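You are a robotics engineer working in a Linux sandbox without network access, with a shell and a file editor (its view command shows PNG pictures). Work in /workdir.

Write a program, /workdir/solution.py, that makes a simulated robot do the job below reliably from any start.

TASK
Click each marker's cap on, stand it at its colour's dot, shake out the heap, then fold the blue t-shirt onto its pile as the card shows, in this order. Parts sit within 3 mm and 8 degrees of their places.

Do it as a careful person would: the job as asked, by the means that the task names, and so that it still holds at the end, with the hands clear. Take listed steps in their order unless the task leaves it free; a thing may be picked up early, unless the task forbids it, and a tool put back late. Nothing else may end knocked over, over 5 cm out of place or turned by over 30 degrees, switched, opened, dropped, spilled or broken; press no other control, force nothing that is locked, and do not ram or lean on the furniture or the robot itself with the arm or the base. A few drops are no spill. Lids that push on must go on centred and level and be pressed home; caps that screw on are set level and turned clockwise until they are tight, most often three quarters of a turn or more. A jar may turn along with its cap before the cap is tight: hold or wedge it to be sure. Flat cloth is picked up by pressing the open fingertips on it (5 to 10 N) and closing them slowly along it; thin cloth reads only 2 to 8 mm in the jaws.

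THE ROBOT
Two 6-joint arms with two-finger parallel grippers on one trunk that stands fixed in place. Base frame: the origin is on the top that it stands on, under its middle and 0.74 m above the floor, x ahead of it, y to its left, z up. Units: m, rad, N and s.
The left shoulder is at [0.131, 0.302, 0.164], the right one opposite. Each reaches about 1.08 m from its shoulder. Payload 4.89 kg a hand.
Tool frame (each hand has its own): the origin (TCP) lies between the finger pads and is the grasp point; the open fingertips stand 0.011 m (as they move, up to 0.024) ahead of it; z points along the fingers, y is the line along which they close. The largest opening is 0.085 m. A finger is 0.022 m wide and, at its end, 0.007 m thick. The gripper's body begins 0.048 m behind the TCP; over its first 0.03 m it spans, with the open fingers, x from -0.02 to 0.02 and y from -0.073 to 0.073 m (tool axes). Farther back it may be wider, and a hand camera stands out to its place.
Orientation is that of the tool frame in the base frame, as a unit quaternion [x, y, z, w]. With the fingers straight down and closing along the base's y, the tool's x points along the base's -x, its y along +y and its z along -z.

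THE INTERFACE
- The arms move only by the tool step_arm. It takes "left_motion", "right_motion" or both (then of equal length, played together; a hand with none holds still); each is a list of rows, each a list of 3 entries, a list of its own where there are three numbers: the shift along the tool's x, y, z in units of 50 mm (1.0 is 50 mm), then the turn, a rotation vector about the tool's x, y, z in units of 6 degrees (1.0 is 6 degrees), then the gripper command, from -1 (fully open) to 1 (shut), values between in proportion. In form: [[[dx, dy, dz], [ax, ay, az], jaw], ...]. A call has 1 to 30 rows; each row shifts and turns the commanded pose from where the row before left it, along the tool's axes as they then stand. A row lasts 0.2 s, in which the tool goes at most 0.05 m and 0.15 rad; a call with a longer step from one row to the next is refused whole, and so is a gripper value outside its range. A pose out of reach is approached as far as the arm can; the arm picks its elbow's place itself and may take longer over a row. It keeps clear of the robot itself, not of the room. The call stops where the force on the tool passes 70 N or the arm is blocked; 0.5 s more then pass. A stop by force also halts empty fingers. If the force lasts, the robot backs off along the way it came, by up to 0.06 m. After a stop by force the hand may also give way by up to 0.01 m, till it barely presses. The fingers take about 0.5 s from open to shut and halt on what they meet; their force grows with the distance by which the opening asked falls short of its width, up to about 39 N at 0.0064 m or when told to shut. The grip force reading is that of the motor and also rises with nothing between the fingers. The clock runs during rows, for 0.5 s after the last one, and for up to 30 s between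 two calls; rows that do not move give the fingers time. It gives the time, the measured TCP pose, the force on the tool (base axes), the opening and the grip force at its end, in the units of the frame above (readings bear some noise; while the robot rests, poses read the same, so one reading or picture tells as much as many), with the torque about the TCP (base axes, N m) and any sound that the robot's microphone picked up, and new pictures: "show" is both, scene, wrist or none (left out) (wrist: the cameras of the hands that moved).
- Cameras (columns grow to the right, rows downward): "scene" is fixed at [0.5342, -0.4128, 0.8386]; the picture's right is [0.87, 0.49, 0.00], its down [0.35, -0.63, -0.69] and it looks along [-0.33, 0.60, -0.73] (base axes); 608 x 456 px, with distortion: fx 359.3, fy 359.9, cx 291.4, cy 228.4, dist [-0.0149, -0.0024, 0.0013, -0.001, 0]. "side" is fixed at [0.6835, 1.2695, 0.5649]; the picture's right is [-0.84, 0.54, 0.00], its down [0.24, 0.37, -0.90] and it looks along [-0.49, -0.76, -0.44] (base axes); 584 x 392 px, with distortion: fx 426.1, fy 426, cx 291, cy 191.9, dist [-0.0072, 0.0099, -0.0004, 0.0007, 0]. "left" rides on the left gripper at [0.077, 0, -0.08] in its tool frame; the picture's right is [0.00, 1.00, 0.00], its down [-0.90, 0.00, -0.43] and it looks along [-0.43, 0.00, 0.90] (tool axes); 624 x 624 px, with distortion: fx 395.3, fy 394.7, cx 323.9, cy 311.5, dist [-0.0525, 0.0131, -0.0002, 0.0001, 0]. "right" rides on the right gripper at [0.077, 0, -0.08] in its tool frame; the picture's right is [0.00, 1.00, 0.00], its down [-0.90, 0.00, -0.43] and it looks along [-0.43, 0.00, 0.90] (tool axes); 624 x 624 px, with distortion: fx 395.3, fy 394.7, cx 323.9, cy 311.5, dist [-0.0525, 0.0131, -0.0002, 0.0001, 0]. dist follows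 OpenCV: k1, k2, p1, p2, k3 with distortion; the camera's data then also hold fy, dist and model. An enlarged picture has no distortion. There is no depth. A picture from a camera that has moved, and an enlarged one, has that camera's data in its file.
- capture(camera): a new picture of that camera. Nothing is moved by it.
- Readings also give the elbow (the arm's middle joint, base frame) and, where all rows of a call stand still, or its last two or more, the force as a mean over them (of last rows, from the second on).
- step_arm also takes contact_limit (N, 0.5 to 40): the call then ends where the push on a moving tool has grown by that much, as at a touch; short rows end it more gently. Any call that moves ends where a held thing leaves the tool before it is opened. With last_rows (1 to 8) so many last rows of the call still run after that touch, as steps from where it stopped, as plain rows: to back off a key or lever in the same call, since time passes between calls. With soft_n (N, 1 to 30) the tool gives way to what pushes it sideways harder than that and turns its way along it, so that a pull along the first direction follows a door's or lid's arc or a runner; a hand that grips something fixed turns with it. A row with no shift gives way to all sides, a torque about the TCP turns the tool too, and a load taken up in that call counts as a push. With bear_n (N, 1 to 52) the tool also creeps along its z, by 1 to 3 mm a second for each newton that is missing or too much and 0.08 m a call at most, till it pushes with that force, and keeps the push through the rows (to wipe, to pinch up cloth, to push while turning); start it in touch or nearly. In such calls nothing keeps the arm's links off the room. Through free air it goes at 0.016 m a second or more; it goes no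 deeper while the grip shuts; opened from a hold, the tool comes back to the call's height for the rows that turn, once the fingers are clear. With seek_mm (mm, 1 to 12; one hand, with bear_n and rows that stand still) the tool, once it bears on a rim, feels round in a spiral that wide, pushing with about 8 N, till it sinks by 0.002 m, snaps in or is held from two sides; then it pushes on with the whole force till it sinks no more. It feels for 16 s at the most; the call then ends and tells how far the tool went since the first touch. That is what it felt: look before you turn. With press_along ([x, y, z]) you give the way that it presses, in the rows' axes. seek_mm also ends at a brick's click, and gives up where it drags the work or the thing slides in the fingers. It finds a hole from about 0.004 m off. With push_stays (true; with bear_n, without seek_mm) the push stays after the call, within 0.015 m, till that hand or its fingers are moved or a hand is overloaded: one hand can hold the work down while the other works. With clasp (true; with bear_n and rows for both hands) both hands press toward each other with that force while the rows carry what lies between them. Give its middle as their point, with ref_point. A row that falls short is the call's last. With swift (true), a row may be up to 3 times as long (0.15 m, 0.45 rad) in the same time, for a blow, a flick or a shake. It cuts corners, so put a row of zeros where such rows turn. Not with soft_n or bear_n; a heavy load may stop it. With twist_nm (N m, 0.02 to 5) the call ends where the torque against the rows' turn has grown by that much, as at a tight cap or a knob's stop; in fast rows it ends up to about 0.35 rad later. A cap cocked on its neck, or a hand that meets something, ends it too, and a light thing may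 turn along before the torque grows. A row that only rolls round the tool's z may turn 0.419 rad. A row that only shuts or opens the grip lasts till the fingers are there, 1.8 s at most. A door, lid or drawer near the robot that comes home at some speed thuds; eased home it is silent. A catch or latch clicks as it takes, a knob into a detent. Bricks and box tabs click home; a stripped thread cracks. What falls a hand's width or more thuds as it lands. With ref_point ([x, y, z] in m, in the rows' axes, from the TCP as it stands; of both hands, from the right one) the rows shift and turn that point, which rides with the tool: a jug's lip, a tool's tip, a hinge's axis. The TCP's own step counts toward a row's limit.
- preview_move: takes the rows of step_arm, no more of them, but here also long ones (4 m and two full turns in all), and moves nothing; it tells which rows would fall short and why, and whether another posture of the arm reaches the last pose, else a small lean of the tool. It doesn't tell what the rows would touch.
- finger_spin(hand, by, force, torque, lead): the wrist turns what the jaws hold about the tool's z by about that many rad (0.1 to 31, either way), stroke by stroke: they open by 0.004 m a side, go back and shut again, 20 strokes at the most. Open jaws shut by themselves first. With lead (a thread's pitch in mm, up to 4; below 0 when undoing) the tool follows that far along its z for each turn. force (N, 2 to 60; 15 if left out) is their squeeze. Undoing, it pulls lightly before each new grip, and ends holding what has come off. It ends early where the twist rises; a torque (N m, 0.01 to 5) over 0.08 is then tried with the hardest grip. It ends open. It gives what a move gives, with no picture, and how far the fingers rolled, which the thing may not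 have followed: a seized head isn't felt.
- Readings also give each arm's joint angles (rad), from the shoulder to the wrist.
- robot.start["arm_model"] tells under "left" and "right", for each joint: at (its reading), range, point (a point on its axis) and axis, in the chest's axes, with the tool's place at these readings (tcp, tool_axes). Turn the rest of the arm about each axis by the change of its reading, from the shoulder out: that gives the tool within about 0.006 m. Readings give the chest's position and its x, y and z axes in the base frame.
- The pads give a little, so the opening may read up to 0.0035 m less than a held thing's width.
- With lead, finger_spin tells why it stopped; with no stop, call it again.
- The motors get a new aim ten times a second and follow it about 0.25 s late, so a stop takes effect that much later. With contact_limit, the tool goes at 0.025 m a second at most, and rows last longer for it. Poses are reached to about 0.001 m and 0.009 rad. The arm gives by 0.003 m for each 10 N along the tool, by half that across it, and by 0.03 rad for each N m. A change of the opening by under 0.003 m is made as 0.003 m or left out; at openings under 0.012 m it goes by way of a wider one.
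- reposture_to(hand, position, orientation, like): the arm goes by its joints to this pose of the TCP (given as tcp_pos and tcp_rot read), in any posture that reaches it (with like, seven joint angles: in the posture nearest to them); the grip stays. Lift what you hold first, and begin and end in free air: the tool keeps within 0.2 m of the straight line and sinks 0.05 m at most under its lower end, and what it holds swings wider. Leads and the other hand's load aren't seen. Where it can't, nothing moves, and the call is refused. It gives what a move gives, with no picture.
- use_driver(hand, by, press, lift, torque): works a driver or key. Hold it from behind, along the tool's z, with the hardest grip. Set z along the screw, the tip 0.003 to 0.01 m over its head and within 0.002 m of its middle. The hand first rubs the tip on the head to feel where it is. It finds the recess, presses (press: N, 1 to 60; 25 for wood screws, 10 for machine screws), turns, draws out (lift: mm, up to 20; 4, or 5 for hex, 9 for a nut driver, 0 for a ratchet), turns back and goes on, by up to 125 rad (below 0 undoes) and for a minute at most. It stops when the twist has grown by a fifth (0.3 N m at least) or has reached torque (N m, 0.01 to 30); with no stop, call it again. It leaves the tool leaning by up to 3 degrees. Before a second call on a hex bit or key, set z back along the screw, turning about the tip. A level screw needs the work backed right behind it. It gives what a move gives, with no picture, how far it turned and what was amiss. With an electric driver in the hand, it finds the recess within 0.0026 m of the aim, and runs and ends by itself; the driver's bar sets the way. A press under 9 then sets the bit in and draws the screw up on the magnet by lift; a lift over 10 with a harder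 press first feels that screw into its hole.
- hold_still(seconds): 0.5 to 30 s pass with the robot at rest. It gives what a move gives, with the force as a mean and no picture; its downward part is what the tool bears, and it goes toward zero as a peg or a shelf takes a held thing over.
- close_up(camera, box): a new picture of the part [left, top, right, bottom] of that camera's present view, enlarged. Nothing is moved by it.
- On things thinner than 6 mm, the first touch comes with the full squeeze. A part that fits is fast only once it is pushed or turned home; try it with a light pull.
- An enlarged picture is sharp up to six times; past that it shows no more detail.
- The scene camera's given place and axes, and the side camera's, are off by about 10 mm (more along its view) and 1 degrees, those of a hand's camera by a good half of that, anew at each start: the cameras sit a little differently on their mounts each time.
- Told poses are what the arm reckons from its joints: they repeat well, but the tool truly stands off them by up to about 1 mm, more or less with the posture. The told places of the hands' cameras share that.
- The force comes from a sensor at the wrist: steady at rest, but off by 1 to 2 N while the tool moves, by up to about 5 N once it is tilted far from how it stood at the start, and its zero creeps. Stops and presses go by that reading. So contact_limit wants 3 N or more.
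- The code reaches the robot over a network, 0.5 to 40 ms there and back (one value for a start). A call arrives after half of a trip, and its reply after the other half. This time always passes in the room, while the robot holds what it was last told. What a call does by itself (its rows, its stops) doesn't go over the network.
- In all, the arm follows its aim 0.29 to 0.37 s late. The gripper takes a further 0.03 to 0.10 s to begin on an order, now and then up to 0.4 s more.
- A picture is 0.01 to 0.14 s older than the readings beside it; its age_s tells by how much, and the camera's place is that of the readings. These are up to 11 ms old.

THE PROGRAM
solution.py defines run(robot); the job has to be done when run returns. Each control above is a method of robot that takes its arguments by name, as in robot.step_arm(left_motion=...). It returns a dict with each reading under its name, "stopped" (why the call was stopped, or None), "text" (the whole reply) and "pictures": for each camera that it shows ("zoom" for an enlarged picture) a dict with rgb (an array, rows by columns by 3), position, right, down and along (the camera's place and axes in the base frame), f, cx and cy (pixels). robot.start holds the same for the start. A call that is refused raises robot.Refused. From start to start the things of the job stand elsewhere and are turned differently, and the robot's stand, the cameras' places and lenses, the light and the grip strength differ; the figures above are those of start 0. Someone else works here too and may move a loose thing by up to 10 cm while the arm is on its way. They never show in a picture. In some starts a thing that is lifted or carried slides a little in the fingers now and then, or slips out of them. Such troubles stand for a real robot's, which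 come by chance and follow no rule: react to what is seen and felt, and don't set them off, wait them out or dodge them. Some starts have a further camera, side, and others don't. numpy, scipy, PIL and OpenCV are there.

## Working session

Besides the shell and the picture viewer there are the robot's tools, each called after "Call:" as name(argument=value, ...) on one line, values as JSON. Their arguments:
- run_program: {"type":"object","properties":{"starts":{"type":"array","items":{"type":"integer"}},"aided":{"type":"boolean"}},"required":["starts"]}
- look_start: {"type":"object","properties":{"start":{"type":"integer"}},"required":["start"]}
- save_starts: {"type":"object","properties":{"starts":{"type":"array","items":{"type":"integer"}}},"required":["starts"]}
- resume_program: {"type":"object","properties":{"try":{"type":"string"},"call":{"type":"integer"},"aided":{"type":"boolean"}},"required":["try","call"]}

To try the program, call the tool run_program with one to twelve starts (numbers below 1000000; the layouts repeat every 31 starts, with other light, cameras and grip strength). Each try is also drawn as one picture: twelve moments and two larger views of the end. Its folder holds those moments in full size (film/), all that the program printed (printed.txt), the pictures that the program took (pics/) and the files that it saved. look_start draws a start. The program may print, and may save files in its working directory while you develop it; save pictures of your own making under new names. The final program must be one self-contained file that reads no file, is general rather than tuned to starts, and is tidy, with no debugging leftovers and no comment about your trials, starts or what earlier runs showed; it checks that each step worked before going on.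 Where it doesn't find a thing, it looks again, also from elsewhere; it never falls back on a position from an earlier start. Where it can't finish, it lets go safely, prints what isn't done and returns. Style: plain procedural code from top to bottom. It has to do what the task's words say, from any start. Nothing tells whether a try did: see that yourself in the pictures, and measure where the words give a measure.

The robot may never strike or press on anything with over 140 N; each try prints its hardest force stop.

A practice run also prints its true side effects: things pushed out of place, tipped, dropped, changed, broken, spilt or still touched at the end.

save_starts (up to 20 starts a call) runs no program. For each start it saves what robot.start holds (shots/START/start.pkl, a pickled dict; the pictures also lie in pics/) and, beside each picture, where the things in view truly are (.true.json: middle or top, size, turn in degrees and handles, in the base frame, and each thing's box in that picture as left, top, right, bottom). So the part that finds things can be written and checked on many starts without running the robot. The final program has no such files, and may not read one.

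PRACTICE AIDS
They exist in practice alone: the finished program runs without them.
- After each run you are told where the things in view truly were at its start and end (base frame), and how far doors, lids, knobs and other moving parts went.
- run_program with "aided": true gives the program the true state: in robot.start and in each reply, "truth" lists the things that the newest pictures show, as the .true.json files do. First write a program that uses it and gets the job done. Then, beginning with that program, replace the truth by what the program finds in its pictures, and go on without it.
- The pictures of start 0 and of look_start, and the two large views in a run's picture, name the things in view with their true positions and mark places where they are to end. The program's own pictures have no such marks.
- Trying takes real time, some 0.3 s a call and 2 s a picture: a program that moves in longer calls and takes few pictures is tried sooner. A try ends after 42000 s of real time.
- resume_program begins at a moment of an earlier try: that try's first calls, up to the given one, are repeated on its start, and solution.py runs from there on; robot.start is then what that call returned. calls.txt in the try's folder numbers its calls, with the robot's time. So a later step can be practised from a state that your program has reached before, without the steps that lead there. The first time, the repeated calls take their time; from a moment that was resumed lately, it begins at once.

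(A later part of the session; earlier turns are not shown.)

```bash
cd /workdir && sed -n 112,190p src/shirt.py; cat fake.py | head -120
```

```text
        raise Stuck("the shirt doesn't hang from the hand")
    return top[2] - heights[(labels == 1 + np.bincount(labels.ravel())[1:].argmax()).any(1)].min()


def over_the_edge(span, z):
    edge, y = S["table"][1, 0], max(0.24, 0.26 + S["shift"][1])
    return {"right": vec(edge + 0.04, y, z), "left": vec(edge + 0.02, y + span, z)}


def shake_out(spot, out):
    """Shakes the shirt from this spot, takes its lowest corner with the right hand, shakes it between both and draws it onto the table."""
    edge, dy = S["table"][1, 0], max(S["shift"][1], 0)
    tail, way = vec(edge - 0.125, 0.30 + dy, 0), flat(110 * DEG)
    free = spot + (clear_of_shoulder([spot]) if spot[1] < 0.65 else 0.05 * Z)
    approach({"right": (*rest(), OPEN)})
    follow(pinch({"left": [spot, free, at(free, 0.3), at((free + tail) / 2 + 0.07 * X, 0.6), at(tail + 0.07 * way, 0.66)]}, {"left": out}, 0.03))
    S["lifted"] = True
    for _ in range(2):
        shake(["left"], 0.10, 3)
        length = hanging_length()
        if length > 0.42:
            break
    drawn = min(0.40, length - 0.05)
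    follow(plan({"left": [at(tail, length + 0.02), at(tail + 0.10 * way, length - 0.06), at(tail + drawn * way, length + 0.07 - drawn)]}))
    approach({"right": lookout("right", tail + 0.08 * way, 0.35, (90, 110, 70))})
    views = [glance("right")]
    keep("tail", views)  #D
    m = cloth_map(views, 0.005)
    if m is None:
        raise Stuck("the shirt's lower end isn't seen")
    spot, out = end_hold(m, corner_at(m, vec(1.35, tail[1], 0), -way, 1))
    span = 0.075 + 0.69 * np.linalg.norm((tip_of("left") - spot)[:2]) + 0.9 * tip_of("left")[2]
    slack = over_the_edge(span - 0.04, 0.37)
    pinch({"right": [spot, at(spot, 0.22), slack["right"]]}, {"right": out})
    follow(plan({h: [at(tip_of(h), max(0.22, tip_of(h)[2] + 0.05)), slack[h]] for h in HANDS}))
    if follow(plan({h: [p] for h, p in over_the_edge(span, 0.37).items()}), step=0.004, contact_limit=3)["stopped"]:
        span = np.linalg.norm(tip_of("left") - tip_of("right")) - 0.015
        follow(plan({h: [p] for h, p in over_the_edge(span, 0.37).items()}))
    print("length", length, "span", span, force("left"), force("right"))  #D
    shake(HANDS, 0.09, 2)
    end = vec(edge - 0.18 + 0.27 * dy, 0.29 + 0.8 * dy, 0)
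    rights = [over_the_edge(span, 0.14)["right"], at(end + 0.10 * X, 0.07), at(end, 0.012)]
    follow(plan({"right": rights, "left": [r + span * flat(angle * DEG) for r, angle in zip(rights, (93, 113, 134 + 45 * dy))]}))
    release(0.03, HANDS)


def best_lie():
    """Where the spread shirt fits best between the board, the left arm's foot and the table's edges."""
    edge = outline([1, -1])[0]

    def space(lie):
        points = on_shirt(lie, *edge.T)
        (x, y), near = S["table"][1] - points[:, :2].max(0), points[:, 1].min() - boxes()[0, 1, 1]
        foot = np.hypot(points[:, 0] - ARM_BASE[0], points[:, 1] + ARM_BASE[1]).min() - 0.075
        return min(foot, (x + 0.035) / 2, (y + 0.07) / 3, near - 0.005, 0.015) - 0.01 * lie[1]

    return max((vec(S["table"][1, 0] - 0.008 - 0.17 * math.sin(angle * DEG), y, angle * DEG) for angle in range(92, 108, 2) for y in np.arange(0.24, 0.42, 0.01)), key=space)


def spread(m, lie, side):
    """Lifts the shirt by the hem corner and the sleeve of this side, shakes it and draws it flat over the table's front edge.
    Taken by its outer side, the shirt is turned over."""
    goal = best_lie()
    up, out = ways(goal)
    (cuff, off_cuff), hem = cuff_hold(m, lie, side, 0.345), hem_hold(m, lie, side)
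    front, end, armpit = over_the_edge(0, 0.37)["right"] + 0.025 * Y, on_shirt(goal, 0.014, -0.16), on_shirt(lie, *HALF_SHIRT[2] * [1, side])
    span, angle = min(np.linalg.norm(hem - armpit) + np.linalg.norm(cuff - armpit), 0.373), goal[2] / DEG
    free = {h: spot + clear_of_shoulder([(hem + cuff) / 2]) for h, spot in [("right", hem), ("left", cuff)]}
    tracks = {h: [spot, free[h], at(free[h] + 0.03 * X, 0.22)] for h, spot in [("right", hem), ("left", cuff)]}
    for point, along, slope, down in [(front, 93, 90, 0), (at(front, 0.14), 95, 90, 0), (at(end + 0.33 * out + 0.025 * Y, 0.10), angle, 60, 0),
                                      (at(end + 0.2 * out + 0.015 * Y, 0.06), angle, 25, 0), (at(end + 0.06 * out, 0.035), angle, 8, 0.55), (at(end, 0.007), angle, 0, 1)]:
        ahead = (0.11 * down - 0.02) * (math.sin(slope * DEG) * Z - math.cos(slope * DEG) * out)
        tracks["right"].append(np.r_[point, along - lie[2] / DEG])
        tracks["left"].append(np.r_[point + (span - 0.012 * down) * unit(0.35 * flat(along * DEG) + ahead), along - lie[2] / DEG + 35 * (side + down)])
    tracks = {h: stroked(track, -0.03 * out) for h, track in tracks.items()}
    legs = pinch(tracks, {"right": side * ways(lie)[1], "left": off_cuff})
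    follow(legs[:3])
    shake(HANDS, 0.09, 2)
    lay(legs[3:], 0.048)
import pickle, json, glob, numpy as np, math
from scipy.spatial.transform import Rotation as Rot
class Fake:
    """kinematic dry run"""
    class Refused(Exception): pass
    def __init__(s,n=0,G=None):
        s.start=pickle.load(open(f'shots/{n}/start.pkl','rb')); s.G=G
        T={}
        for f in glob.glob(f'shots/{n}/pics/*.true.json'):
            for t in json.load(open(f))['things']: T[t['name']+str(t['centre'])]=t
        s.start['truth']=list(T.values())
        s.r=dict(s.start); s.n=0; s.hook=None; s.thick=0.0188
    def step_arm(s,left_motion=None,right_motion=None,swift=False,**kw):
        r=dict(s.r); s.n+=1; G=s.G
        M={h:m for h,m in (('left',left_motion),('right',right_motion)) if m}
        n=len(list(M.values())[0]); assert n<=30 and all(len(m)==n for m in M.values())
        P={h:np.array(r[h+'_tcp_pos'],float) for h in ('left','right')}; R={h:Rot.from_quat(r[h+'_tcp_rot']).as_matrix() for h in P}
        worst={}
        if kw.get('contact_limit')==3 and len(M)==2: n=min(n,14)
        for k in range(n):
            for h in M:
                d,a,j=M[h][k]; m=3 if swift else 1
                assert np.linalg.norm(d)<=1.0001*m,(d,)
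                assert np.linalg.norm(a)*math.radians(6)<=0.1501*m or (abs(a[0])+abs(a[1])<1e-6 and abs(a[2])*math.radians(6)<0.419),(a,)
                old=G['arm'](h,P[h],R[h])[0]
                P[h]=P[h]+R[h]@np.array(d)*0.05; R[h]=R[h]@Rot.from_rotvec(np.array(a)*math.radians(6)).as_matrix()
                if abs(G['arm'](h,P[h],R[h])[0]-old)>1: print('!! roll wrap',s.n,h,k)
                r[h+'_gripper_width']=max(s.thick,(1-j)/2*0.085)
            for h in M:
                o=G['OTHER'][h]
                for key,v in dict(gaps=G['gaps'](*G['arm'](h,P[h],R[h])[1:]),other=G['apart'](G['arm'](h,P[h],R[h])[2],G['arm'](o,P[o],R[o])[2])).items():
                    if v<worst.get((h,key),(0.004,))[0]: worst[(h,key)]=(round(float(v),3),k)
        for h in M:
            r[h+'_tcp_pos']=P[h].round(4).tolist(); r[h+'_tcp_rot']=Rot.from_matrix(R[h]).as_quat().tolist()
        if worst: print(f'!! call {s.n} ({n} rows) close',worst,{h:P[h].round(2).tolist() for h in M})
        r['time']=round(r['time']+0.2*n+0.5,1); r['stopped']='touch' if kw.get('contact_limit')==3 and len(M)==2 else None; r['text']='click'; s.r=r
        return r
    def hold_still(s,seconds):
        s.r=dict(s.r); s.r['time']+=seconds; return s.r
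    def capture(s,camera):
        camera=camera
        return dict(pictures={camera:s.start["pictures"]["left"]},truth=s.start['truth'],stopped=None)
    def close_up(s,camera,box):
        return dict(pictures={'zoom':s.start['pictures'][camera]},stopped=None)
```

```bash
cd /workdir && cat all.py; ONLY=flat W=6 python all.py 077; python lg2.py 077 | cut -c1-220 | head -150
```

```text
"""all.py run...: per run one row: top views of the kept stages, the pile view and the oblique view"""
from tsee import *
import os
n=310; rows=[]; only=os.environ.get('ONLY','')
for r in sys.argv[1:]:
  for dr in sorted(glob.glob(f'runs/{r}*')):
    ims=[]
    for f in sorted(glob.glob(dr+'/v*.pkl')):
        tag=os.path.basename(f)[4:-4]
        if (only and not any(o in tag for o in only.split(','))) or (not only and tag in ('dragged','hang','heap','tail')): continue
        d=pickle.load(open(f,'rb')); setup(d); t=d['truth'] or {}; pile='pile' in tag; size=''
        if pile: c,half,z=np.array([0.35,0.081])+d['shift'][:2],0.17,0.07
        else:
            m=cloth_map(d['views'][::-1],0.005)
            if m is None: continue
            c=(m['points'].min(0)+m['points'].max(0))/2; half=max(np.ptp(m['points'],axis=0).max()/2+0.02,0.16); z=0.005
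            rr=cv2.minAreaRect((m['points']*1000).astype(np.float32)); size=f" {min(rr[1]):.0f}x{max(rr[1]):.0f}"
        g=np.dstack([*np.meshgrid(c[0]+np.linspace(-half,half,n),c[1]+np.linspace(-half,half,n),indexing='ij'),np.full((n,n),z)])
        im=np.zeros((n,n,3),np.uint8)
        for v in d['views'][::-1 if pile else 1]:
            ok=warp(v,g,255-255*v['hidden']*(not pile))==255; im[ok]=warp(v,g)[ok]
        im=np.ascontiguousarray(im[:,:,::-1]); px=lambda p: tuple(int(x) for x in (((np.array(p[:2])-c)/half/2+0.5)*n)[::-1])
        if pile: cv2.rectangle(im,px(c-[0.122,0.1075]),px(c+[0.122,0.1075]),(0,255,255),1)
        for p in t.get('own_corners',[])[:2]+[t.get('neck',c)]: cv2.circle(im,px(p),2,(0,0,255),-1)
        for k,s in enumerate([f[5:-4].replace('start',''),f"top {t.get('top_z')} open {t.get('lies_open')}{size}"]): cv2.putText(im,s,(3,12+13*k),0,0.4,(0,255,255),1)
        ims.append(im)
    if os.path.exists(dr+'/oblique.png') and (not only or 'pile' in only): ims.append(cv2.resize(cv2.imread(dr+'/oblique.png')[60:420,140:500],(n,n),interpolation=cv2.INTER_AREA))
    rows.append(ims)
W=int(os.environ.get('W',0)) or min(max(len(r) for r in rows),6)
blank=np.zeros((n,n,3),np.uint8)
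flat_=sum(rows,[]) if os.environ.get('W') else sum([r+[blank]*(-len(r)%W) for r in rows],[])
flat_+=[blank]*(-len(flat_)%W)
cv2.imwrite('tmp/a.png',np.vstack([np.hstack(flat_[i:i+W]) for i in range(0,len(flat_),W)]))
== 077_start63 !STUCK a cap or marker isnt in the fingers [click_cap, pick, check_hold] 191.6! Pl0=60@514 Pr15=41@554 L0.45/0.46 
  <0.00u 90:0.99 93:0.70> Pr31=55,l15=19@606 
  <0.76d 95:0.92 101:0.99> S3,21 S4,36 
  <0.90d 97:0.93 101:1.00> S2,16 
  <0.96d 100:0.94 102:1.00> Pr30=24,l45=19@711 chk[0.81 0.97 -0.009 0.018] Pr0=24,l0=31@740 chk[0.85 0.96 -0.007 0.016] Pr15=60,l15=29@781 neck[0.002 0.003] Pl0=91,r-15=77@840 !on pile [-0.119  0.121 -0.105  0.122] [-0.0
== 077_start64 Pl-1=58@436 Pr16=19@472 L0.43/0.46 
  <0.00u 95:1.00 105:0.61> Pr15=48,l15=16@517 
  <0.71d 96:0.92 97:1.00> S3,51 S6,25 
  <0.76d 97:0.89 97:1.00> S0,33 S6,21 
  <0.91d 95:0.86 96:1.00> Pr15=19,l59=26@639 chk[0.69 0.77 -0.003 0.056] Pr0=26,l0=26@664 chk[0.81 0.84 -0.004 0.034] Pr3=70,l30=45@707 neck[-0.008  0.   ] Pl0=90,r-14=90@759 !on pile [-0.109  0.121 -0.107  0.123] [-0.00
== 077_start67 !STUCK a cap or marker isnt in the fingers [click_cap, pick, check_hold] 61.2! Pl0=43@526 Pr15=51@568 L0.45/0.47 
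  <0.00u 90:1.00 94:0.69> Pr30=39,l15=20@622 
  <0.72d 96:0.99 101:0.90> S5,14 S13,10 
  <0.97d 97:1.00 98:0.98> Pr31=23,l45=20@690 chk[0.84 0.99 -0.008 0.015] Pr-15=31,l-15=27@722 chk[0.72 0.99 -0.003 0.016] Pr31=51,l0=55@765 neck[-0.001  0.019] Pl-1=66,r-14=101@821 !on pile [-0.123  0.126 -0.117  0.109] 
== 077_start68 Pl0=69@432 Pr15=23@469 L0.45/0.47 
  <0.00u 91:0.96 80:0.69> Pr46=69,l0=23@524 
  <0.61d 86:0.81 93:0.89> S2,58 S10,62 
  <0.99d 94:0.92 93:0.94> Pr-15=0,l58=23@607 Pr-15=0,l58=23@616 Pr-15=0,l58=23@624 !STUCK the fingers didnt get hold of the shirt [fold, fold_side, pinch] 624.5! 
  <0.98d 94:0.92 93:0.90> Pr-15=0,l58=26@655 Pr-15=0,l58=26@664 Pr-15=0,l58=26@674 !STUCK the fingers didnt get hold of the shirt [fold, fold_side, pinch] 673.7! 
  <0.96d 94:0.92 93:0.87> Pr-15=0,l58=26@702 Pr-15=0,l58=26@711 Pr-15=0,l58=26@721 !STUCK the fingers didnt get hold of the shirt [fold, fold_side, pinch] 720.7! 
  <0.94d 94:0.92 93:0.87> Pr-15=0,l59=20@751 Pr-15=0,l59=20@760 Pr-15=0,l59=20@770 !STUCK the fingers didnt get hold of the shirt [fold, fold_side, pinch] 769.5! !STUCK the shirt isnt folded [fold_shirt] 774.0!
== 077_start69 Pl0=69@431 Pr16=15@464 L0.44/0.46 
  <0.00u 91:1.00 107:0.73> Pr30=36,l0=24@510 
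  <0.68d 97:0.87 95:1.00> S10,12 S20,14 
  <0.96d 98:0.92 97:1.00> Pr15=24,l46=69@588 chk[0.81 0.92 -0.003 0.029] Pr15=24,l0=48@623 chk[0.80 1.00 -0.001 0.012] Pr17=57,l15=60@663 neck[-0.006 -0.   ] Pl-1=81,r-14=105@718 !on pile [-0.119  0.121 -0.115  0.116] [-
== 077_start70 Pl0=68@457 Pr15=25@493 L0.47/0.48 
  <0.00u 89:1.00 87:0.60> Pr30=43,l15=47@547 
  <0.59d 96:0.99 107:0.86> S5,26 S12,41 
  <0.75d 97:0.99 102:1.00> S3,32 S0,15 
  <0.92d 101:0.99 102:0.98> Pr16=32,l45=43@669 chk[0.61 0.88 -0.006 0.030] Pr15=25,l0=43@702 chk[0.89 0.97 -0.004 0.017] Pr18=72,l15=47@740 neck[-0.004 -0.008] Pl0=83,r-14=79@795 !on pile [-0.111  0.121 -0.112  0.11 ] [-
== 077_start71 !STUCK there is no room to look [add_view, lookout] 54.2! Pl0=35@535 Pr15=43@576 L0.47/0.48 
  <0.00u 93:0.96 90:0.63> Pr30=59,l0=19@633 !STUCK stopped in row 6 (right hand): the arm was blocked (arm near the robots body) [spread, lay, go, play] 647.2! 
  <0.41d 117:0.53 103:0.77> Pl15=35@674 Pr16=19@710 L0.51/0.51 
  <0.46d 96:0.60 127:0.61> Pl0=0@760 Pl0=19@768 !STUCK an arm cant reach the shirt [shake_out, pinch, plan] 786.0! 
  <0.32d 124:0.66 78:0.54> Pl0=16@823 Pr15=19@849 L0.52/0.50 !STUCK the shirt isnt folded [fold_shirt] 868.5!
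== 077_start73 !STUCK there is no room to look [add_view, lookout] 55.6! Pl0=35@518 Pr15=24@554 L0.46/0.47 
  <0.00u 90:0.96 94:0.68> Pr31=33,l-30=15@602 
  <0.77d 96:0.84 99:1.00> S4,12 S13,17 
  <0.91d 97:0.87 98:1.00> Pr30=24,l45=33@683 chk[0.67 0.73 -0.004 0.058] Pr15=20,l0=59@717 chk[0.78 0.93 -0.002 0.022] Pr16=53,l15=59@756 neck[ 0.008 -0.013] Pl0=77,r-14=84@813 !on pile [-0.116  0.114 -0.103  0.109] [-0.
== 077_start76 !STUCK a cap or marker isnt in the fingers [click_cap, pick, check_hold] 209.1! Pl0=51@526 Pr15=45@565 L0.43/0.47 
  <0.00u 95:0.98 74:0.69> Pr-15=45,l15=16@619 
  <0.76d 91:0.71 92:0.96> S7,11 S15,0 
  <0.92d 92:0.71 93:1.00> Pr16=29,l58=40@710 chk[0.69 0.85 -0.006 0.075] Pr0=24,l1=48@746 chk[0.71 0.90 -0.001 0.027] !STUCK the collar isnt in the middle [fold] 763.0! 
  <0.39d 96:0.58 92:0.60> Pl0=51@796 Pr45=0@824 Pr45=19@833 L0.58/0.48 !STUCK the shirt isnt folded [fold_shirt] 850.2!
== 077_start77 !STUCK the yellow cap doesnt click on [click_cap] 221.3! !STUCK a cap or marker isnt in the fingers [click_cap, move_into_the_open, pick, check_hold] 346.8! !STUCK a cap or marker isnt in the fingers [clic
== 077_start78 Pl0=48@492 Pr-15=24@523 L0.45/0.47 
  <0.00u 92:1.00 90:0.70> Pr31=48,l15=32@570 
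  <0.56d 99:0.89 104:0.93> Pr15=24,l15=48@611 !STUCK stopped in row 8 (left hand): the arm was blocked (arm near the robots body) [spread, lay, go, play] 623.3! !STUCK an arm fell short of its goal [put_shirt_down, relea
  <0.00u 106:0.94 87:0.78> Pr15=24,l15=28@651 
  <0.58d 106:0.90 91:0.78> !STUCK the shirts corner isnt where it should be [spread, hem_hold, corner_at] 675.9! 
  <0.59d 106:0.90 91:0.80> Pl0=52@710 Pr0=20@738 L0.57/0.55 
  <0.33d 100:0.60 95:0.63> Pl0=24@786 Pr14=16@815 L0.55/0.54 !STUCK the shirt isnt folded [fold_shirt] 833.8!
== 077_start80 Pl0=36@484 Pr15=49@523 L0.45/0.47 
  <0.00u 92:1.00 90:0.61> Pr31=40,l0=36@577 
  <0.83d 99:0.94 100:0.99> S10,17 
  <0.93d 99:0.94 100:0.99> Pr30=49,l45=23@640 chk[0.79 0.95 -0.005 0.023] Pr16=36,l0=23@674 chk[0.81 1.00 -0.002 0.015] Pr15=49,l15=32@718 neck[0.004 0.001] Pl0=85,r-14=85@775 !on pile [-0.109  0.135 -0.12   0.106] [-0.0
```

View /workdir/tmp/a.png

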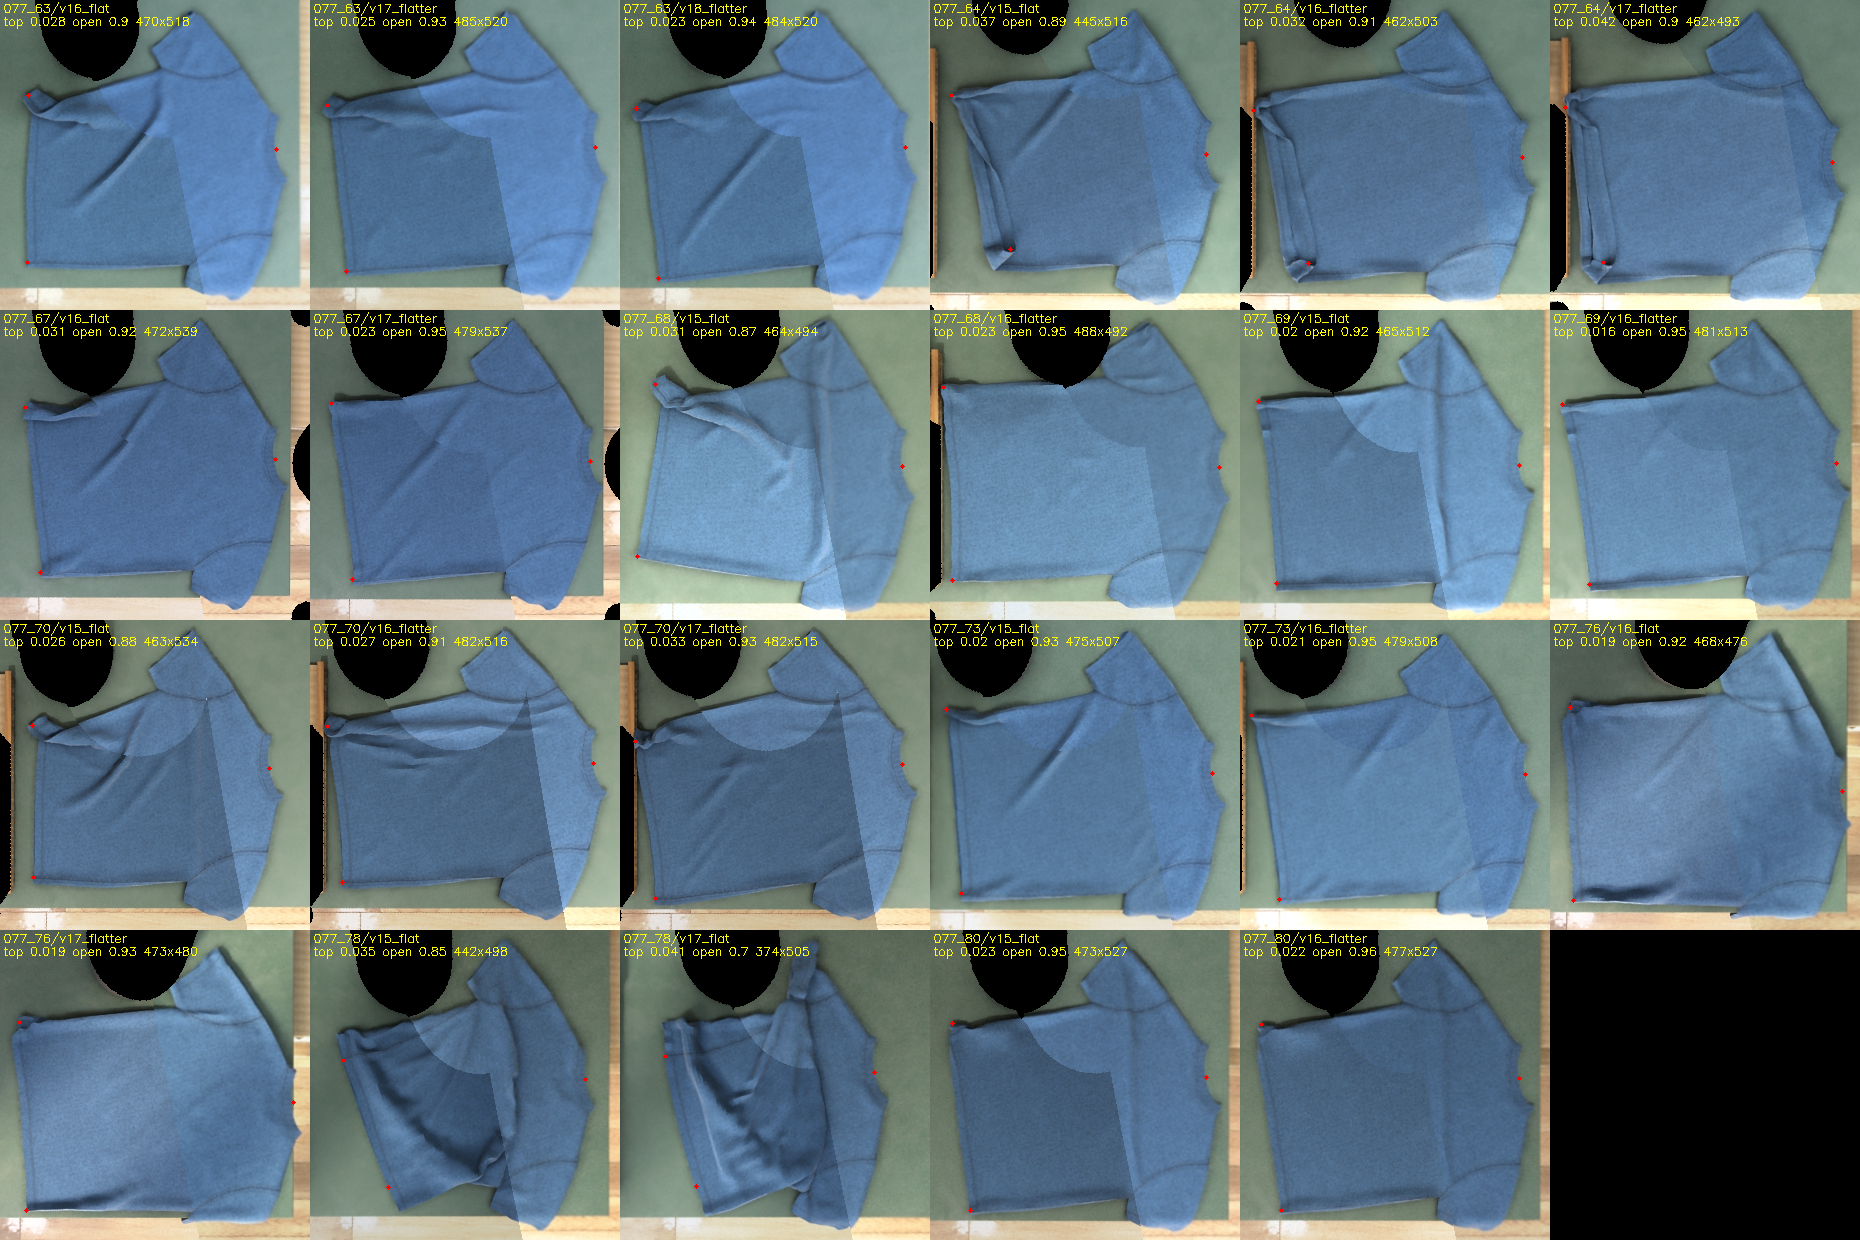

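```bash
cd /workdir && ONLY=flat W=6 python all.py 073 072; diff <(sed -n '/^def spread/,/^def smooth/p' runs/073_start*/solution.py | head -24) <(sed -n '/^def spread/,/^def smooth/p' src/shirt.py); ls -d runs/07[0-6]* | tr '\n' ' '; diff <(sed -n '/^def press/,/^def release/p' $(ls -d runs/073_start* | head -1)/solution.py) <(sed -n '/^def press/,/^def release/p' src/cloth.py)
```

```text
7,15c7,16
<     front, end = over_the_edge(0, 0.37)["right"], on_shirt(goal, 0.014, -0.16)
<     stops = [(front, flat(93 * DEG), 90, 0), (at(front, 0.14), flat(95 * DEG), 90, 0), (at(end + 0.33 * out, 0.10), up, 60, 0),
<              (at(end + 0.2 * out, 0.06), up, 25, 0), (at(end + 0.06 * out, 0.035), up, 8, 0.008), (at(end, 0.007), up, 0, 0.015)]
<     tracks, turn = {}, (goal[2] - lie[2]) / DEG
<     for hand, spot, far, turned in [("right", hem, 0, turn), ("left", cuff, 1, turn + 70 * (side > 0))]:
<         points = [np.r_[p + far * ((0.365 - eased) * along + (0.075 + eased) * (math.sin(slope * DEG) * Z - math.cos(slope * DEG) * out)), turned * min(1, (k + 1) / 3)]
<                   for k, (p, along, slope, eased) in enumerate(stops)]
<         free = spot + clear_of_shoulder([(hem + cuff) / 2])
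<         tracks[hand] = [spot, free, at(free + 0.03 * X, 0.22)] + stroked(points, -0.03 * out)
---
>     front, end, armpit = over_the_edge(0, 0.37)["right"] + 0.025 * Y, on_shirt(goal, 0.014, -0.16), on_shirt(lie, *HALF_SHIRT[2] * [1, side])
>     span, angle = min(np.linalg.norm(hem - armpit) + np.linalg.norm(cuff - armpit), 0.373), goal[2] / DEG
>     free = {h: spot + clear_of_shoulder([(hem + cuff) / 2]) for h, spot in [("right", hem), ("left", cuff)]}
>     tracks = {h: [spot, free[h], at(free[h] + 0.03 * X, 0.22)] for h, spot in [("right", hem), ("left", cuff)]}
>     for point, along, slope, down in [(front, 93, 90, 0), (at(front, 0.14), 95, 90, 0), (at(end + 0.33 * out + 0.025 * Y, 0.10), angle, 60, 0),
>                                       (at(end + 0.2 * out + 0.015 * Y, 0.06), angle, 25, 0), (at(end + 0.06 * out, 0.035), angle, 8, 0.55), (at(end, 0.007), angle, 0, 1)]:
>         ahead = (0.11 * down - 0.02) * (math.sin(slope * DEG) * Z - math.cos(slope * DEG) * out)
>         tracks["right"].append(np.r_[point, along - lie[2] / DEG])
>         tracks["left"].append(np.r_[point + (span - 0.012 * down) * unit(0.35 * flat(along * DEG) + ahead), along - lie[2] / DEG + 35 * (side + down)])
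>     tracks = {h: stroked(track, -0.03 * out) for h, track in tracks.items()}
23,24d23
< def spread(m, lie, side):
<     """Lifts the shirt by the hem corner and the sleeve of this side, shakes it and draws it flat over the table's front edge.
runs/070_start1 runs/070_start11 runs/070_start16 runs/070_start19 runs/070_start2 runs/070_start21 runs/070_start22 runs/070_start23 runs/070_start24 runs/070_start25 runs/070_start6 runs/070_start8 runs/071_start14 runs/071_start15 runs/071_start16 runs/071_start21 runs/071_start23 runs/071_start25 runs/071_start28 runs/071_start29 runs/071_start3 runs/071_start5 runs/071_start8 runs/071_start9 runs/072_start15 runs/072_start21 runs/072_start23 runs/072_start25 runs/072_start28 runs/072_start29 runs/072_start5 runs/072_start8 runs/073_start0 runs/073_start10 runs/073_start12 runs/073_start13 runs/073_start17 runs/073_start22 runs/073_start25 runs/073_start27 runs/073_start29 runs/073_start3 runs/073_start30 runs/073_start4 runs/074_start0 runs/074_start1 runs/074_start10 runs/074_start13 runs/074_start2 runs/074_start29 runs/074_start3 runs/074_start4 runs/074_start5 runs/074_start6 runs/074_start8 runs/074_start9 runs/075_start1 runs/075_start4 runs/076_start1 4c4,10
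<     go({h: pose(h) for h in poses} | {"rows": 3}, bear_n=push)
---
>     unloaded, short = {h: force(h) for h in poses}, list(poses)
>     for _ in range(3):
>         go({h: pose(h) for h in short} | {"rows": 3}, bear_n=push)
>         print("press", *[f"{h[0]} {(unloaded[h] - force(h)) @ pose(h)[1][:, 2]:.1f} {tip_of(h)[2]:.4f}" for h in short])  #D
>         short = [h for h in short if (unloaded[h] - force(h)) @ pose(h)[1][:, 2] < 0.55 * push]
>         if not short:
>             break
17,19c23,41
< def take(closing, width, layers):
<     """Closes the fingertips along the cloth on which they press. A thick edge is pinned by the inner finger
<     while the outer one sweeps it up; the hand then leans so that the outer one stays down."""
---
> def gather(poses, width):
>     """Presses the fingertips on the cloth and closes them along it."""
>     press(poses, width, 10)
>     go(*({h: (*pose(h), gap) for h in poses} for gap in np.r_[np.linspace(width, 0.015, 4)[1:], 0, 0]), bear_n=10)
> 
> 
> def sweep_up(poses, width, closing):
>     """Pins a thick edge with the inner fingers while the outer ones skim along and sweep it up; for that the hands lean more as they close."""
>     def closed_to(gap, above=0.0):
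>         lean, stop = min(0.0098 / (gap + 0.007), 0.27), {}
>         for hand, (p, R) in poses.items():
>             out = closing[hand]
>             tips = p - fingers_at(np.zeros(3), R) - (width - gap) / 2 * out + (above + (gap / 2 + 0.007) * lean) * Z
>             R = spin(np.cross(Z, out), lean + R[2, 1] * np.sign(R[:, 1] @ out)) @ R
>             stop[hand] = fingers_at(tips, R, gap), R, gap * (gap > 0.01)
>         return stop
> 
>     go(closed_to(width, 0.025), closed_to(width) | {"step": 0.009})
>     say("on")  #D
21,27c43
<     widths, thickness = np.r_[np.linspace(width, 0.015, 2 + int(width / 0.0125)), 0, 0], layers * LAYER
<     steps, rows = -np.diff(np.maximum(widths, thickness)) * (layers > 4), {}
<     for hand, out in closing.items():
<         R, S["jaw"][hand] = pose(hand)[1], 1.0
<         turn = R.T @ np.cross(Z, out) * thickness * (1 / 0.024 - 1 / width) / (width - thickness) / (6 * DEG)
<         rows[hand + "_motion"] = [[(-R.T @ out * step / 2 / 0.05).tolist(), (turn * step).tolist(), jaw_of(w)] for step, w in zip(steps, widths[1:])]
<     call("step_arm", **rows, bear_n=10)
---
>     go(*map(closed_to, np.r_[np.linspace(width, 0.015, 8)[1:], 0.007, 0.007]), bear_n=10)
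34c50
<     hover, down, *legs = plan({h: [t[0] + 0.07 * Z] + t for h, t in tracks.items()}, closing, (layers > 2) * layers * LAYER / max(width, 0.048))
---
>     hover, down, *legs = plan({h: [t[0] + 0.07 * Z] + t for h, t in tracks.items()}, closing, (layers > 2) * layers / 60)
37c53
<         wide = min(width + farther, OPEN)
---
>         poses = {h: (down[-1][h][0] - farther * out, down[-1][h][1]) for h, out in closing.items()}
40,41c56,59
<         press({h: (down[-1][h][0] - farther * out, down[-1][h][1]) for h, out in closing.items()}, wide, 10)
<         take(closing, wide, layers)
---
>         if layers > 4:
>             sweep_up(poses, width, closing)
>         else:
>             gather(poses, width + farther)
```

View /workdir/tmp/a.png

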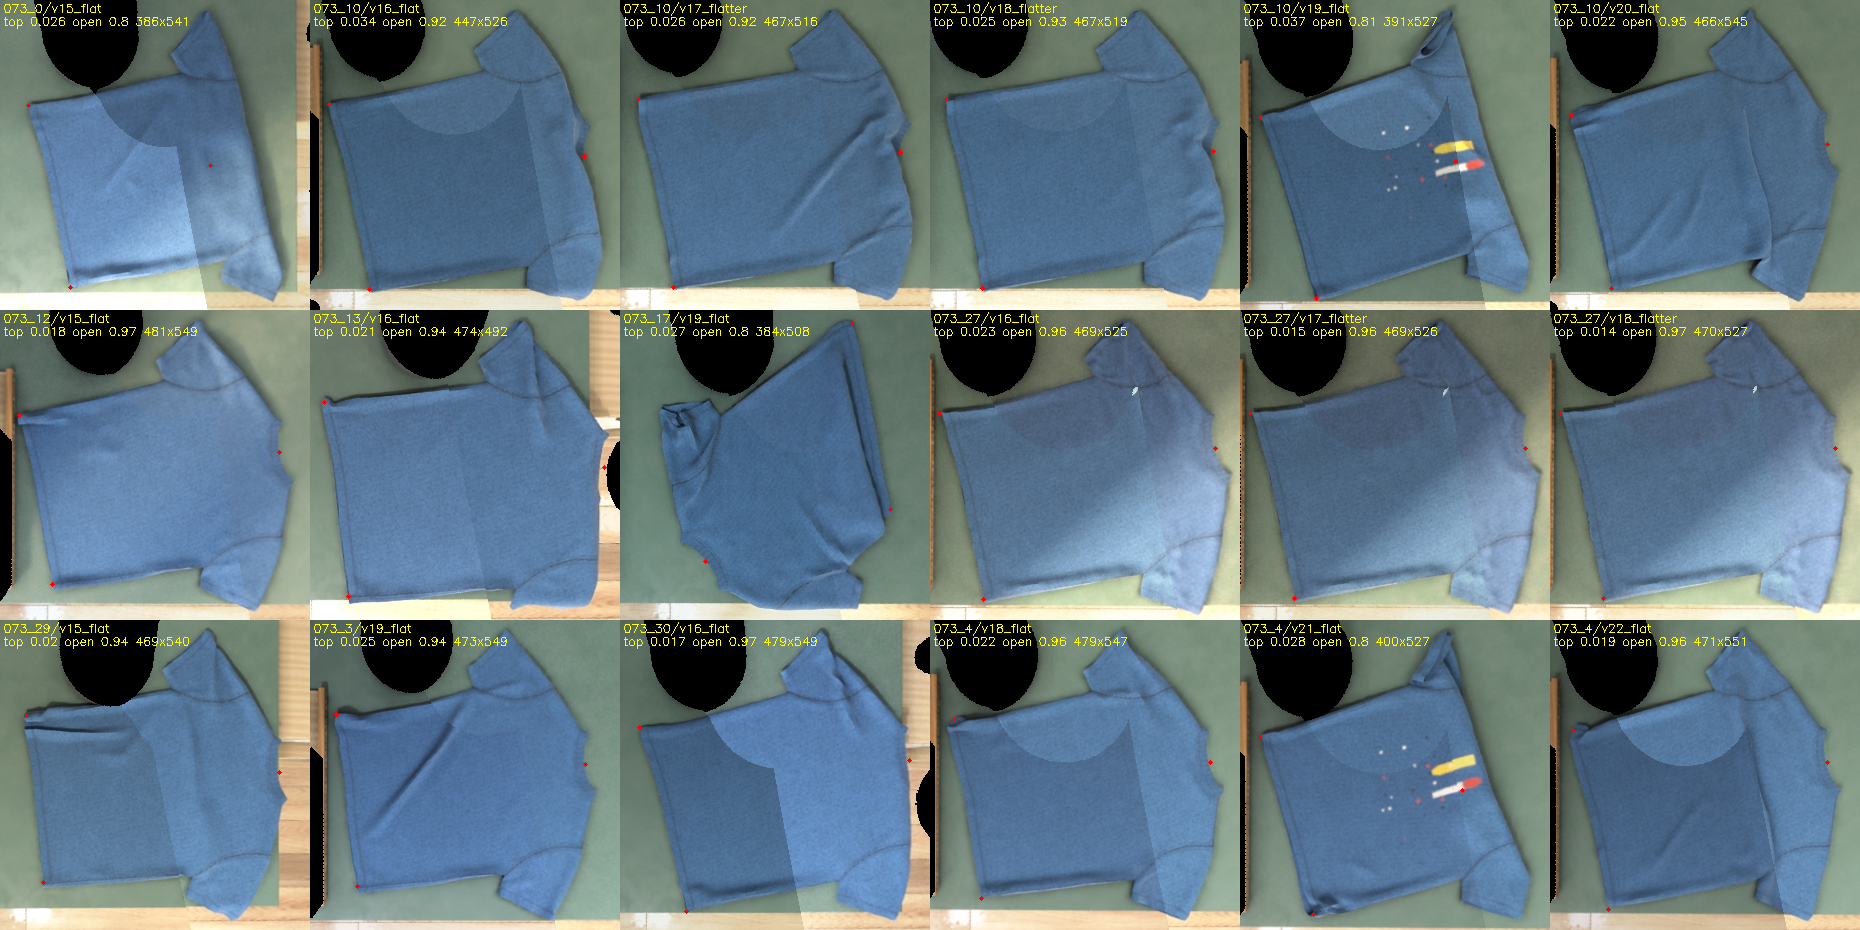

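```bash
cd /workdir && ONLY=flat W=6 python all.py 074; sed -n '/^def spread/,/^def smooth/p' runs/074_start0/solution.py; grep -n "V\[\|V\.update\|V = " runs/074_start0/solution.py; python lg2.py 074 | cut -c1-170 | head -70
```

```text
def spread(m, lie, side):
    """Lifts the shirt by the hem corner and the sleeve of this side, shakes it and draws it flat over the table's front edge.
    Taken by its outer side, the shirt is turned over."""
    goal = best_lie()
    up, out = ways(goal)
    (cuff, off_cuff), hem = cuff_hold(m, lie, side, 0.345), hem_hold(m, lie, side)
    front, end, armpit = over_the_edge(0, 0.37)["right"] + V["side"] * Y, on_shirt(goal, 0.014, -0.16), on_shirt(lie, *HALF_SHIRT[2] * [1, side])
    span, angle, lead = min(np.linalg.norm(hem - armpit) + np.linalg.norm(cuff - armpit), 0.373), goal[2] / DEG, V["lead"]
    free = {h: spot + clear_of_shoulder([(hem + cuff) / 2]) for h, spot in [("right", hem), ("left", cuff)]}
    tracks = {h: [spot, free[h], at(free[h] + 0.03 * X, 0.22)] for h, spot in [("right", hem), ("left", cuff)]}
    for point, along, slope, down in [(front, 93, 90, 0), (at(front, 0.14), 95, 90, 0), (at(end + 0.33 * out + V["side"] * Y, 0.10), angle, 60, 0),
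                                      (at(end + 0.2 * out + 0.6 * V["side"] * Y, 0.06), angle, 25, 0), (at(end + 0.06 * out, 0.035), angle, 8, 0.55), (at(end, 0.007), angle, 0, 1)]:
        ahead = (lead + (0.09 - lead) * down) * (math.sin(slope * DEG) * Z - math.cos(slope * DEG) * out)
        tracks["right"].append(np.r_[point, along - lie[2] / DEG])
        tracks["left"].append(np.r_[point + (span - 0.012 * down) * unit(0.35 * flat(along * DEG) + ahead), along - lie[2] / DEG + 35 * (side + down)])
    tracks = {h: stroked(track, -0.03 * out) for h, track in tracks.items()}
    print("variant", V["lead"], V["side"], span)  #D
    legs = pinch(tracks, {"right": side * ways(lie)[1], "left": off_cuff})
    follow(legs[:3])
    shake(HANDS, 0.09, 2)
    lay(legs[3:], 0.048)


def smooth(m, lie):
625:V = {}
1694:    front, end, armpit = over_the_edge(0, 0.37)["right"] + V["side"] * Y, on_shirt(goal, 0.014, -0.16), on_shirt(lie, *HALF_SHIRT[2] * [1, side])
1695:    span, angle, lead = min(np.linalg.norm(hem - armpit) + np.linalg.norm(cuff - armpit), 0.373), goal[2] / DEG, V["lead"]
1698:    for point, along, slope, down in [(front, 93, 90, 0), (at(front, 0.14), 95, 90, 0), (at(end + 0.33 * out + V["side"] * Y, 0.10), angle, 60, 0),
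1699:                                      (at(end + 0.2 * out + 0.6 * V["side"] * Y, 0.06), angle, 25, 0), (at(end + 0.06 * out, 0.035), angle, 8, 0.55), (at(end, 0.007), angle, 0, 1)]:
1704:    print("variant", V["lead"], V["side"], span)  #D
1931:    V = {}
1944:                V["lead"], V["side"] = [(0.075, 0), (0.02, 0), (-0.03, 0), (0, 0.05)][(k + ORDER.index(START)) % 4]
== 074_start0 Pl0=64@51 Pr15=21@88 L0.45/0.47 
  <0.00u 87:1.00 101:0.60> Pr30=39,l0=53@154 
  <0.73d 97:0.84 101:0.93> Pr-15=23,l15=44@195 
  <0.00u 105:0.93 96:0.74> Pr15=21,l15=44@239 
  <0.93d 104:0.93 104:0.90> Pr15=39,l15=28@278 
  <0.00u 105:0.95 104:0.82> Pl15=21@309 Pr0=21@341 L0.53/0.52 
  <0.00u 95:0.86 131:0.57>
== 074_start1 Pl0=56@52 Pr15=15@87 L0.45/0.46 
  <0.00u 90:0.98 94:0.57> Pr30=20,l0=28@138 
  <0.65d 97:0.88 104:0.80> Pr15=24,l15=48@179 
  <0.00u 106:0.99 95:0.69> Pr15=32,l15=32@218 
  <0.79d 99:0.99 101:0.86> Pr15=24,l15=24@252 
  <0.00u 105:0.96 101:0.45> Pl15=28@287 Pr0=24@320 L0.53/0.53 
  <0.00u 91:0.67 66:0.60>
== 074_start10 Pl0=36@49 Pr15=20@87 L0.46/0.48 
  <0.00u 88:1.00 83:0.52> Pr15=20,l-30=20@138 
  <0.92d 102:0.88 102:0.90> Pr30=32,l14=41@178 
  <0.00u 108:0.93 95:0.80> Pr30=20,l15=15@210 
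  <0.90d 104:1.00 101:0.89> Pr31=20,l15=43@248 
  <0.00u 108:1.00 106:0.89> Pl0=24@281 Pr30=24@307 L0.53/0.52 
  <0.00u 98:0.71 133:0.57>
== 074_start13 Pl0=64@52 Pr15=23@88 L0.45/0.47 
  <0.00u 89:0.95 75:0.54> Pr-30=29,l15=17@140 
  <0.97d 94:0.76 94:0.93> Pr-15=20,l15=49@185 
  <0.00u 111:0.77 100:0.65> Pr15=20,l15=43@228 
  <0.68d 110:0.58 98:0.52> !STUCK an arm cant reach the shirt [spread, pinch, plan] 255.7! 
  <0.68d 110:0.58 98:0.51> Pl30=29@285 Pr0=17@320 L0.56/0.56 
  <0.48d 102:0.45 129:0.53>
== 074_start2 Pl-1=48@51 Pr15=19@87 L0.45/0.46 
  <0.00u 93:1.00 100:0.36> Pr15=30,l15=19@130 
  <0.93d 99:0.96 100:0.92> Pr-15=33,l15=22@165 
  <0.00u 106:1.00 106:0.92> Pr15=52,l15=22@206 
  <0.76d 100:0.92 101:0.99> Pr15=30,l15=44@244 
  <0.00u 104:0.92 104:0.89> Pl30=33@283 Pr15=41@324 L0.57/0.57 
  <0.00u 90:1.00 86:0.43>
== 074_start29 Pl0=49@51 Pr15=23@86 L0.45/0.47 
  <0.00u 94:0.77 86:0.59> Pr30=23,l15=17@132 
  <0.98d 99:0.90 99:0.99> Pr-15=23,l15=43@177 
  <0.00u 106:0.93 99:0.60> Pr-15=20,l15=20@221 
  <0.96d 101:0.87 100:0.92> Pr-15=41,l15=43@265 
  <0.00u 106:0.87 99:0.64> Pl15=23@307 Pr-16=20@336 L0.52/0.55 
  <0.00u 86:0.55 86:0.53>
== 074_start3 Pl0=35@45 Pr15=41@86 L0.45/0.46 
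  <0.00u 94:0.93 86:0.55> Pr15=32,l15=17@128 
  <0.63d 92:0.87 100:0.77> Pr15=23,l15=23@165 
  <0.00u 109:0.98 100:0.63> Pr30=32,l15=43@205 
  <0.92d 103:1.00 104:0.93> Pr31=23,l15=41@246 
  <0.00u 108:0.64 105:0.77> Pl15=32@284 Pr0=23@318 L0.55/0.53 
  <0.00u 93:1.00 130:0.54>
== 074_start4 Pl0=0@44 Pl0=17@50 Pr15=20@89 L0.47/0.49 
  <0.00u 93:0.61 76:0.57> Pr31=27,l15=24@141 
  <0.78d 99:0.88 98:0.89> Pr15=24,l15=54@180 
  <0.00u 108:1.00 96:0.72> Pr30=20,l15=17@214 
  <0.95d 103:1.00 102:0.93> Pr30=27,l15=24@248 
  <0.00u 104:1.00 104:0.80> Pl0=20@280 Pr30=24@307 L0.57/0.54 
  <0.00u 93:0.96 80:0.51>
== 074_start5 Pl0=37@48 Pr15=15@85 L0.43/0.46 
  <0.00u 90:1.00 95:0.58> Pr31=19,l15=19@131 
  <0.79d 103:0.86 101:0.77> Pr15=31,l15=40@174 
  <0.00u 107:0.94 100:0.63> Pr15=25,l15=15@208 
  <0.96d 100:0.93 98:0.95> Pr-15=25,l15=40@247 
  <0.00u 108:0.88 86:0.64> Pl15=28@293 Pr0=19@326 L0.56/0.55 
  <0.00u 88:0.61 67:0.54>
== 074_start6 Pl0=29@47 Pr15=26@84 L0.44/0.46 
  <0.00u 97:0.90 84:0.55> Pr30=29,l15=19@132 
  <0.60d 93:0.92 100:0.80> Pr15=26,l15=32@170 
  <0.00u 114:0.57 103:0.54> !STUCK the shirts corner isnt where it should be [spread, hem_hold, corner_at] 198.2! 
  <0.00u 114:0.60 103:0.52> !STUCK the shirts corner isnt where it should be [spread, hem_hold, corner_at] 213.2! 
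  <0.00u 114:0.61 102:0.48> Pl30=19@240 Pr-15=19@268 L0.56/0.56 
  <0.00u 95:0.60 79:0.45>
```

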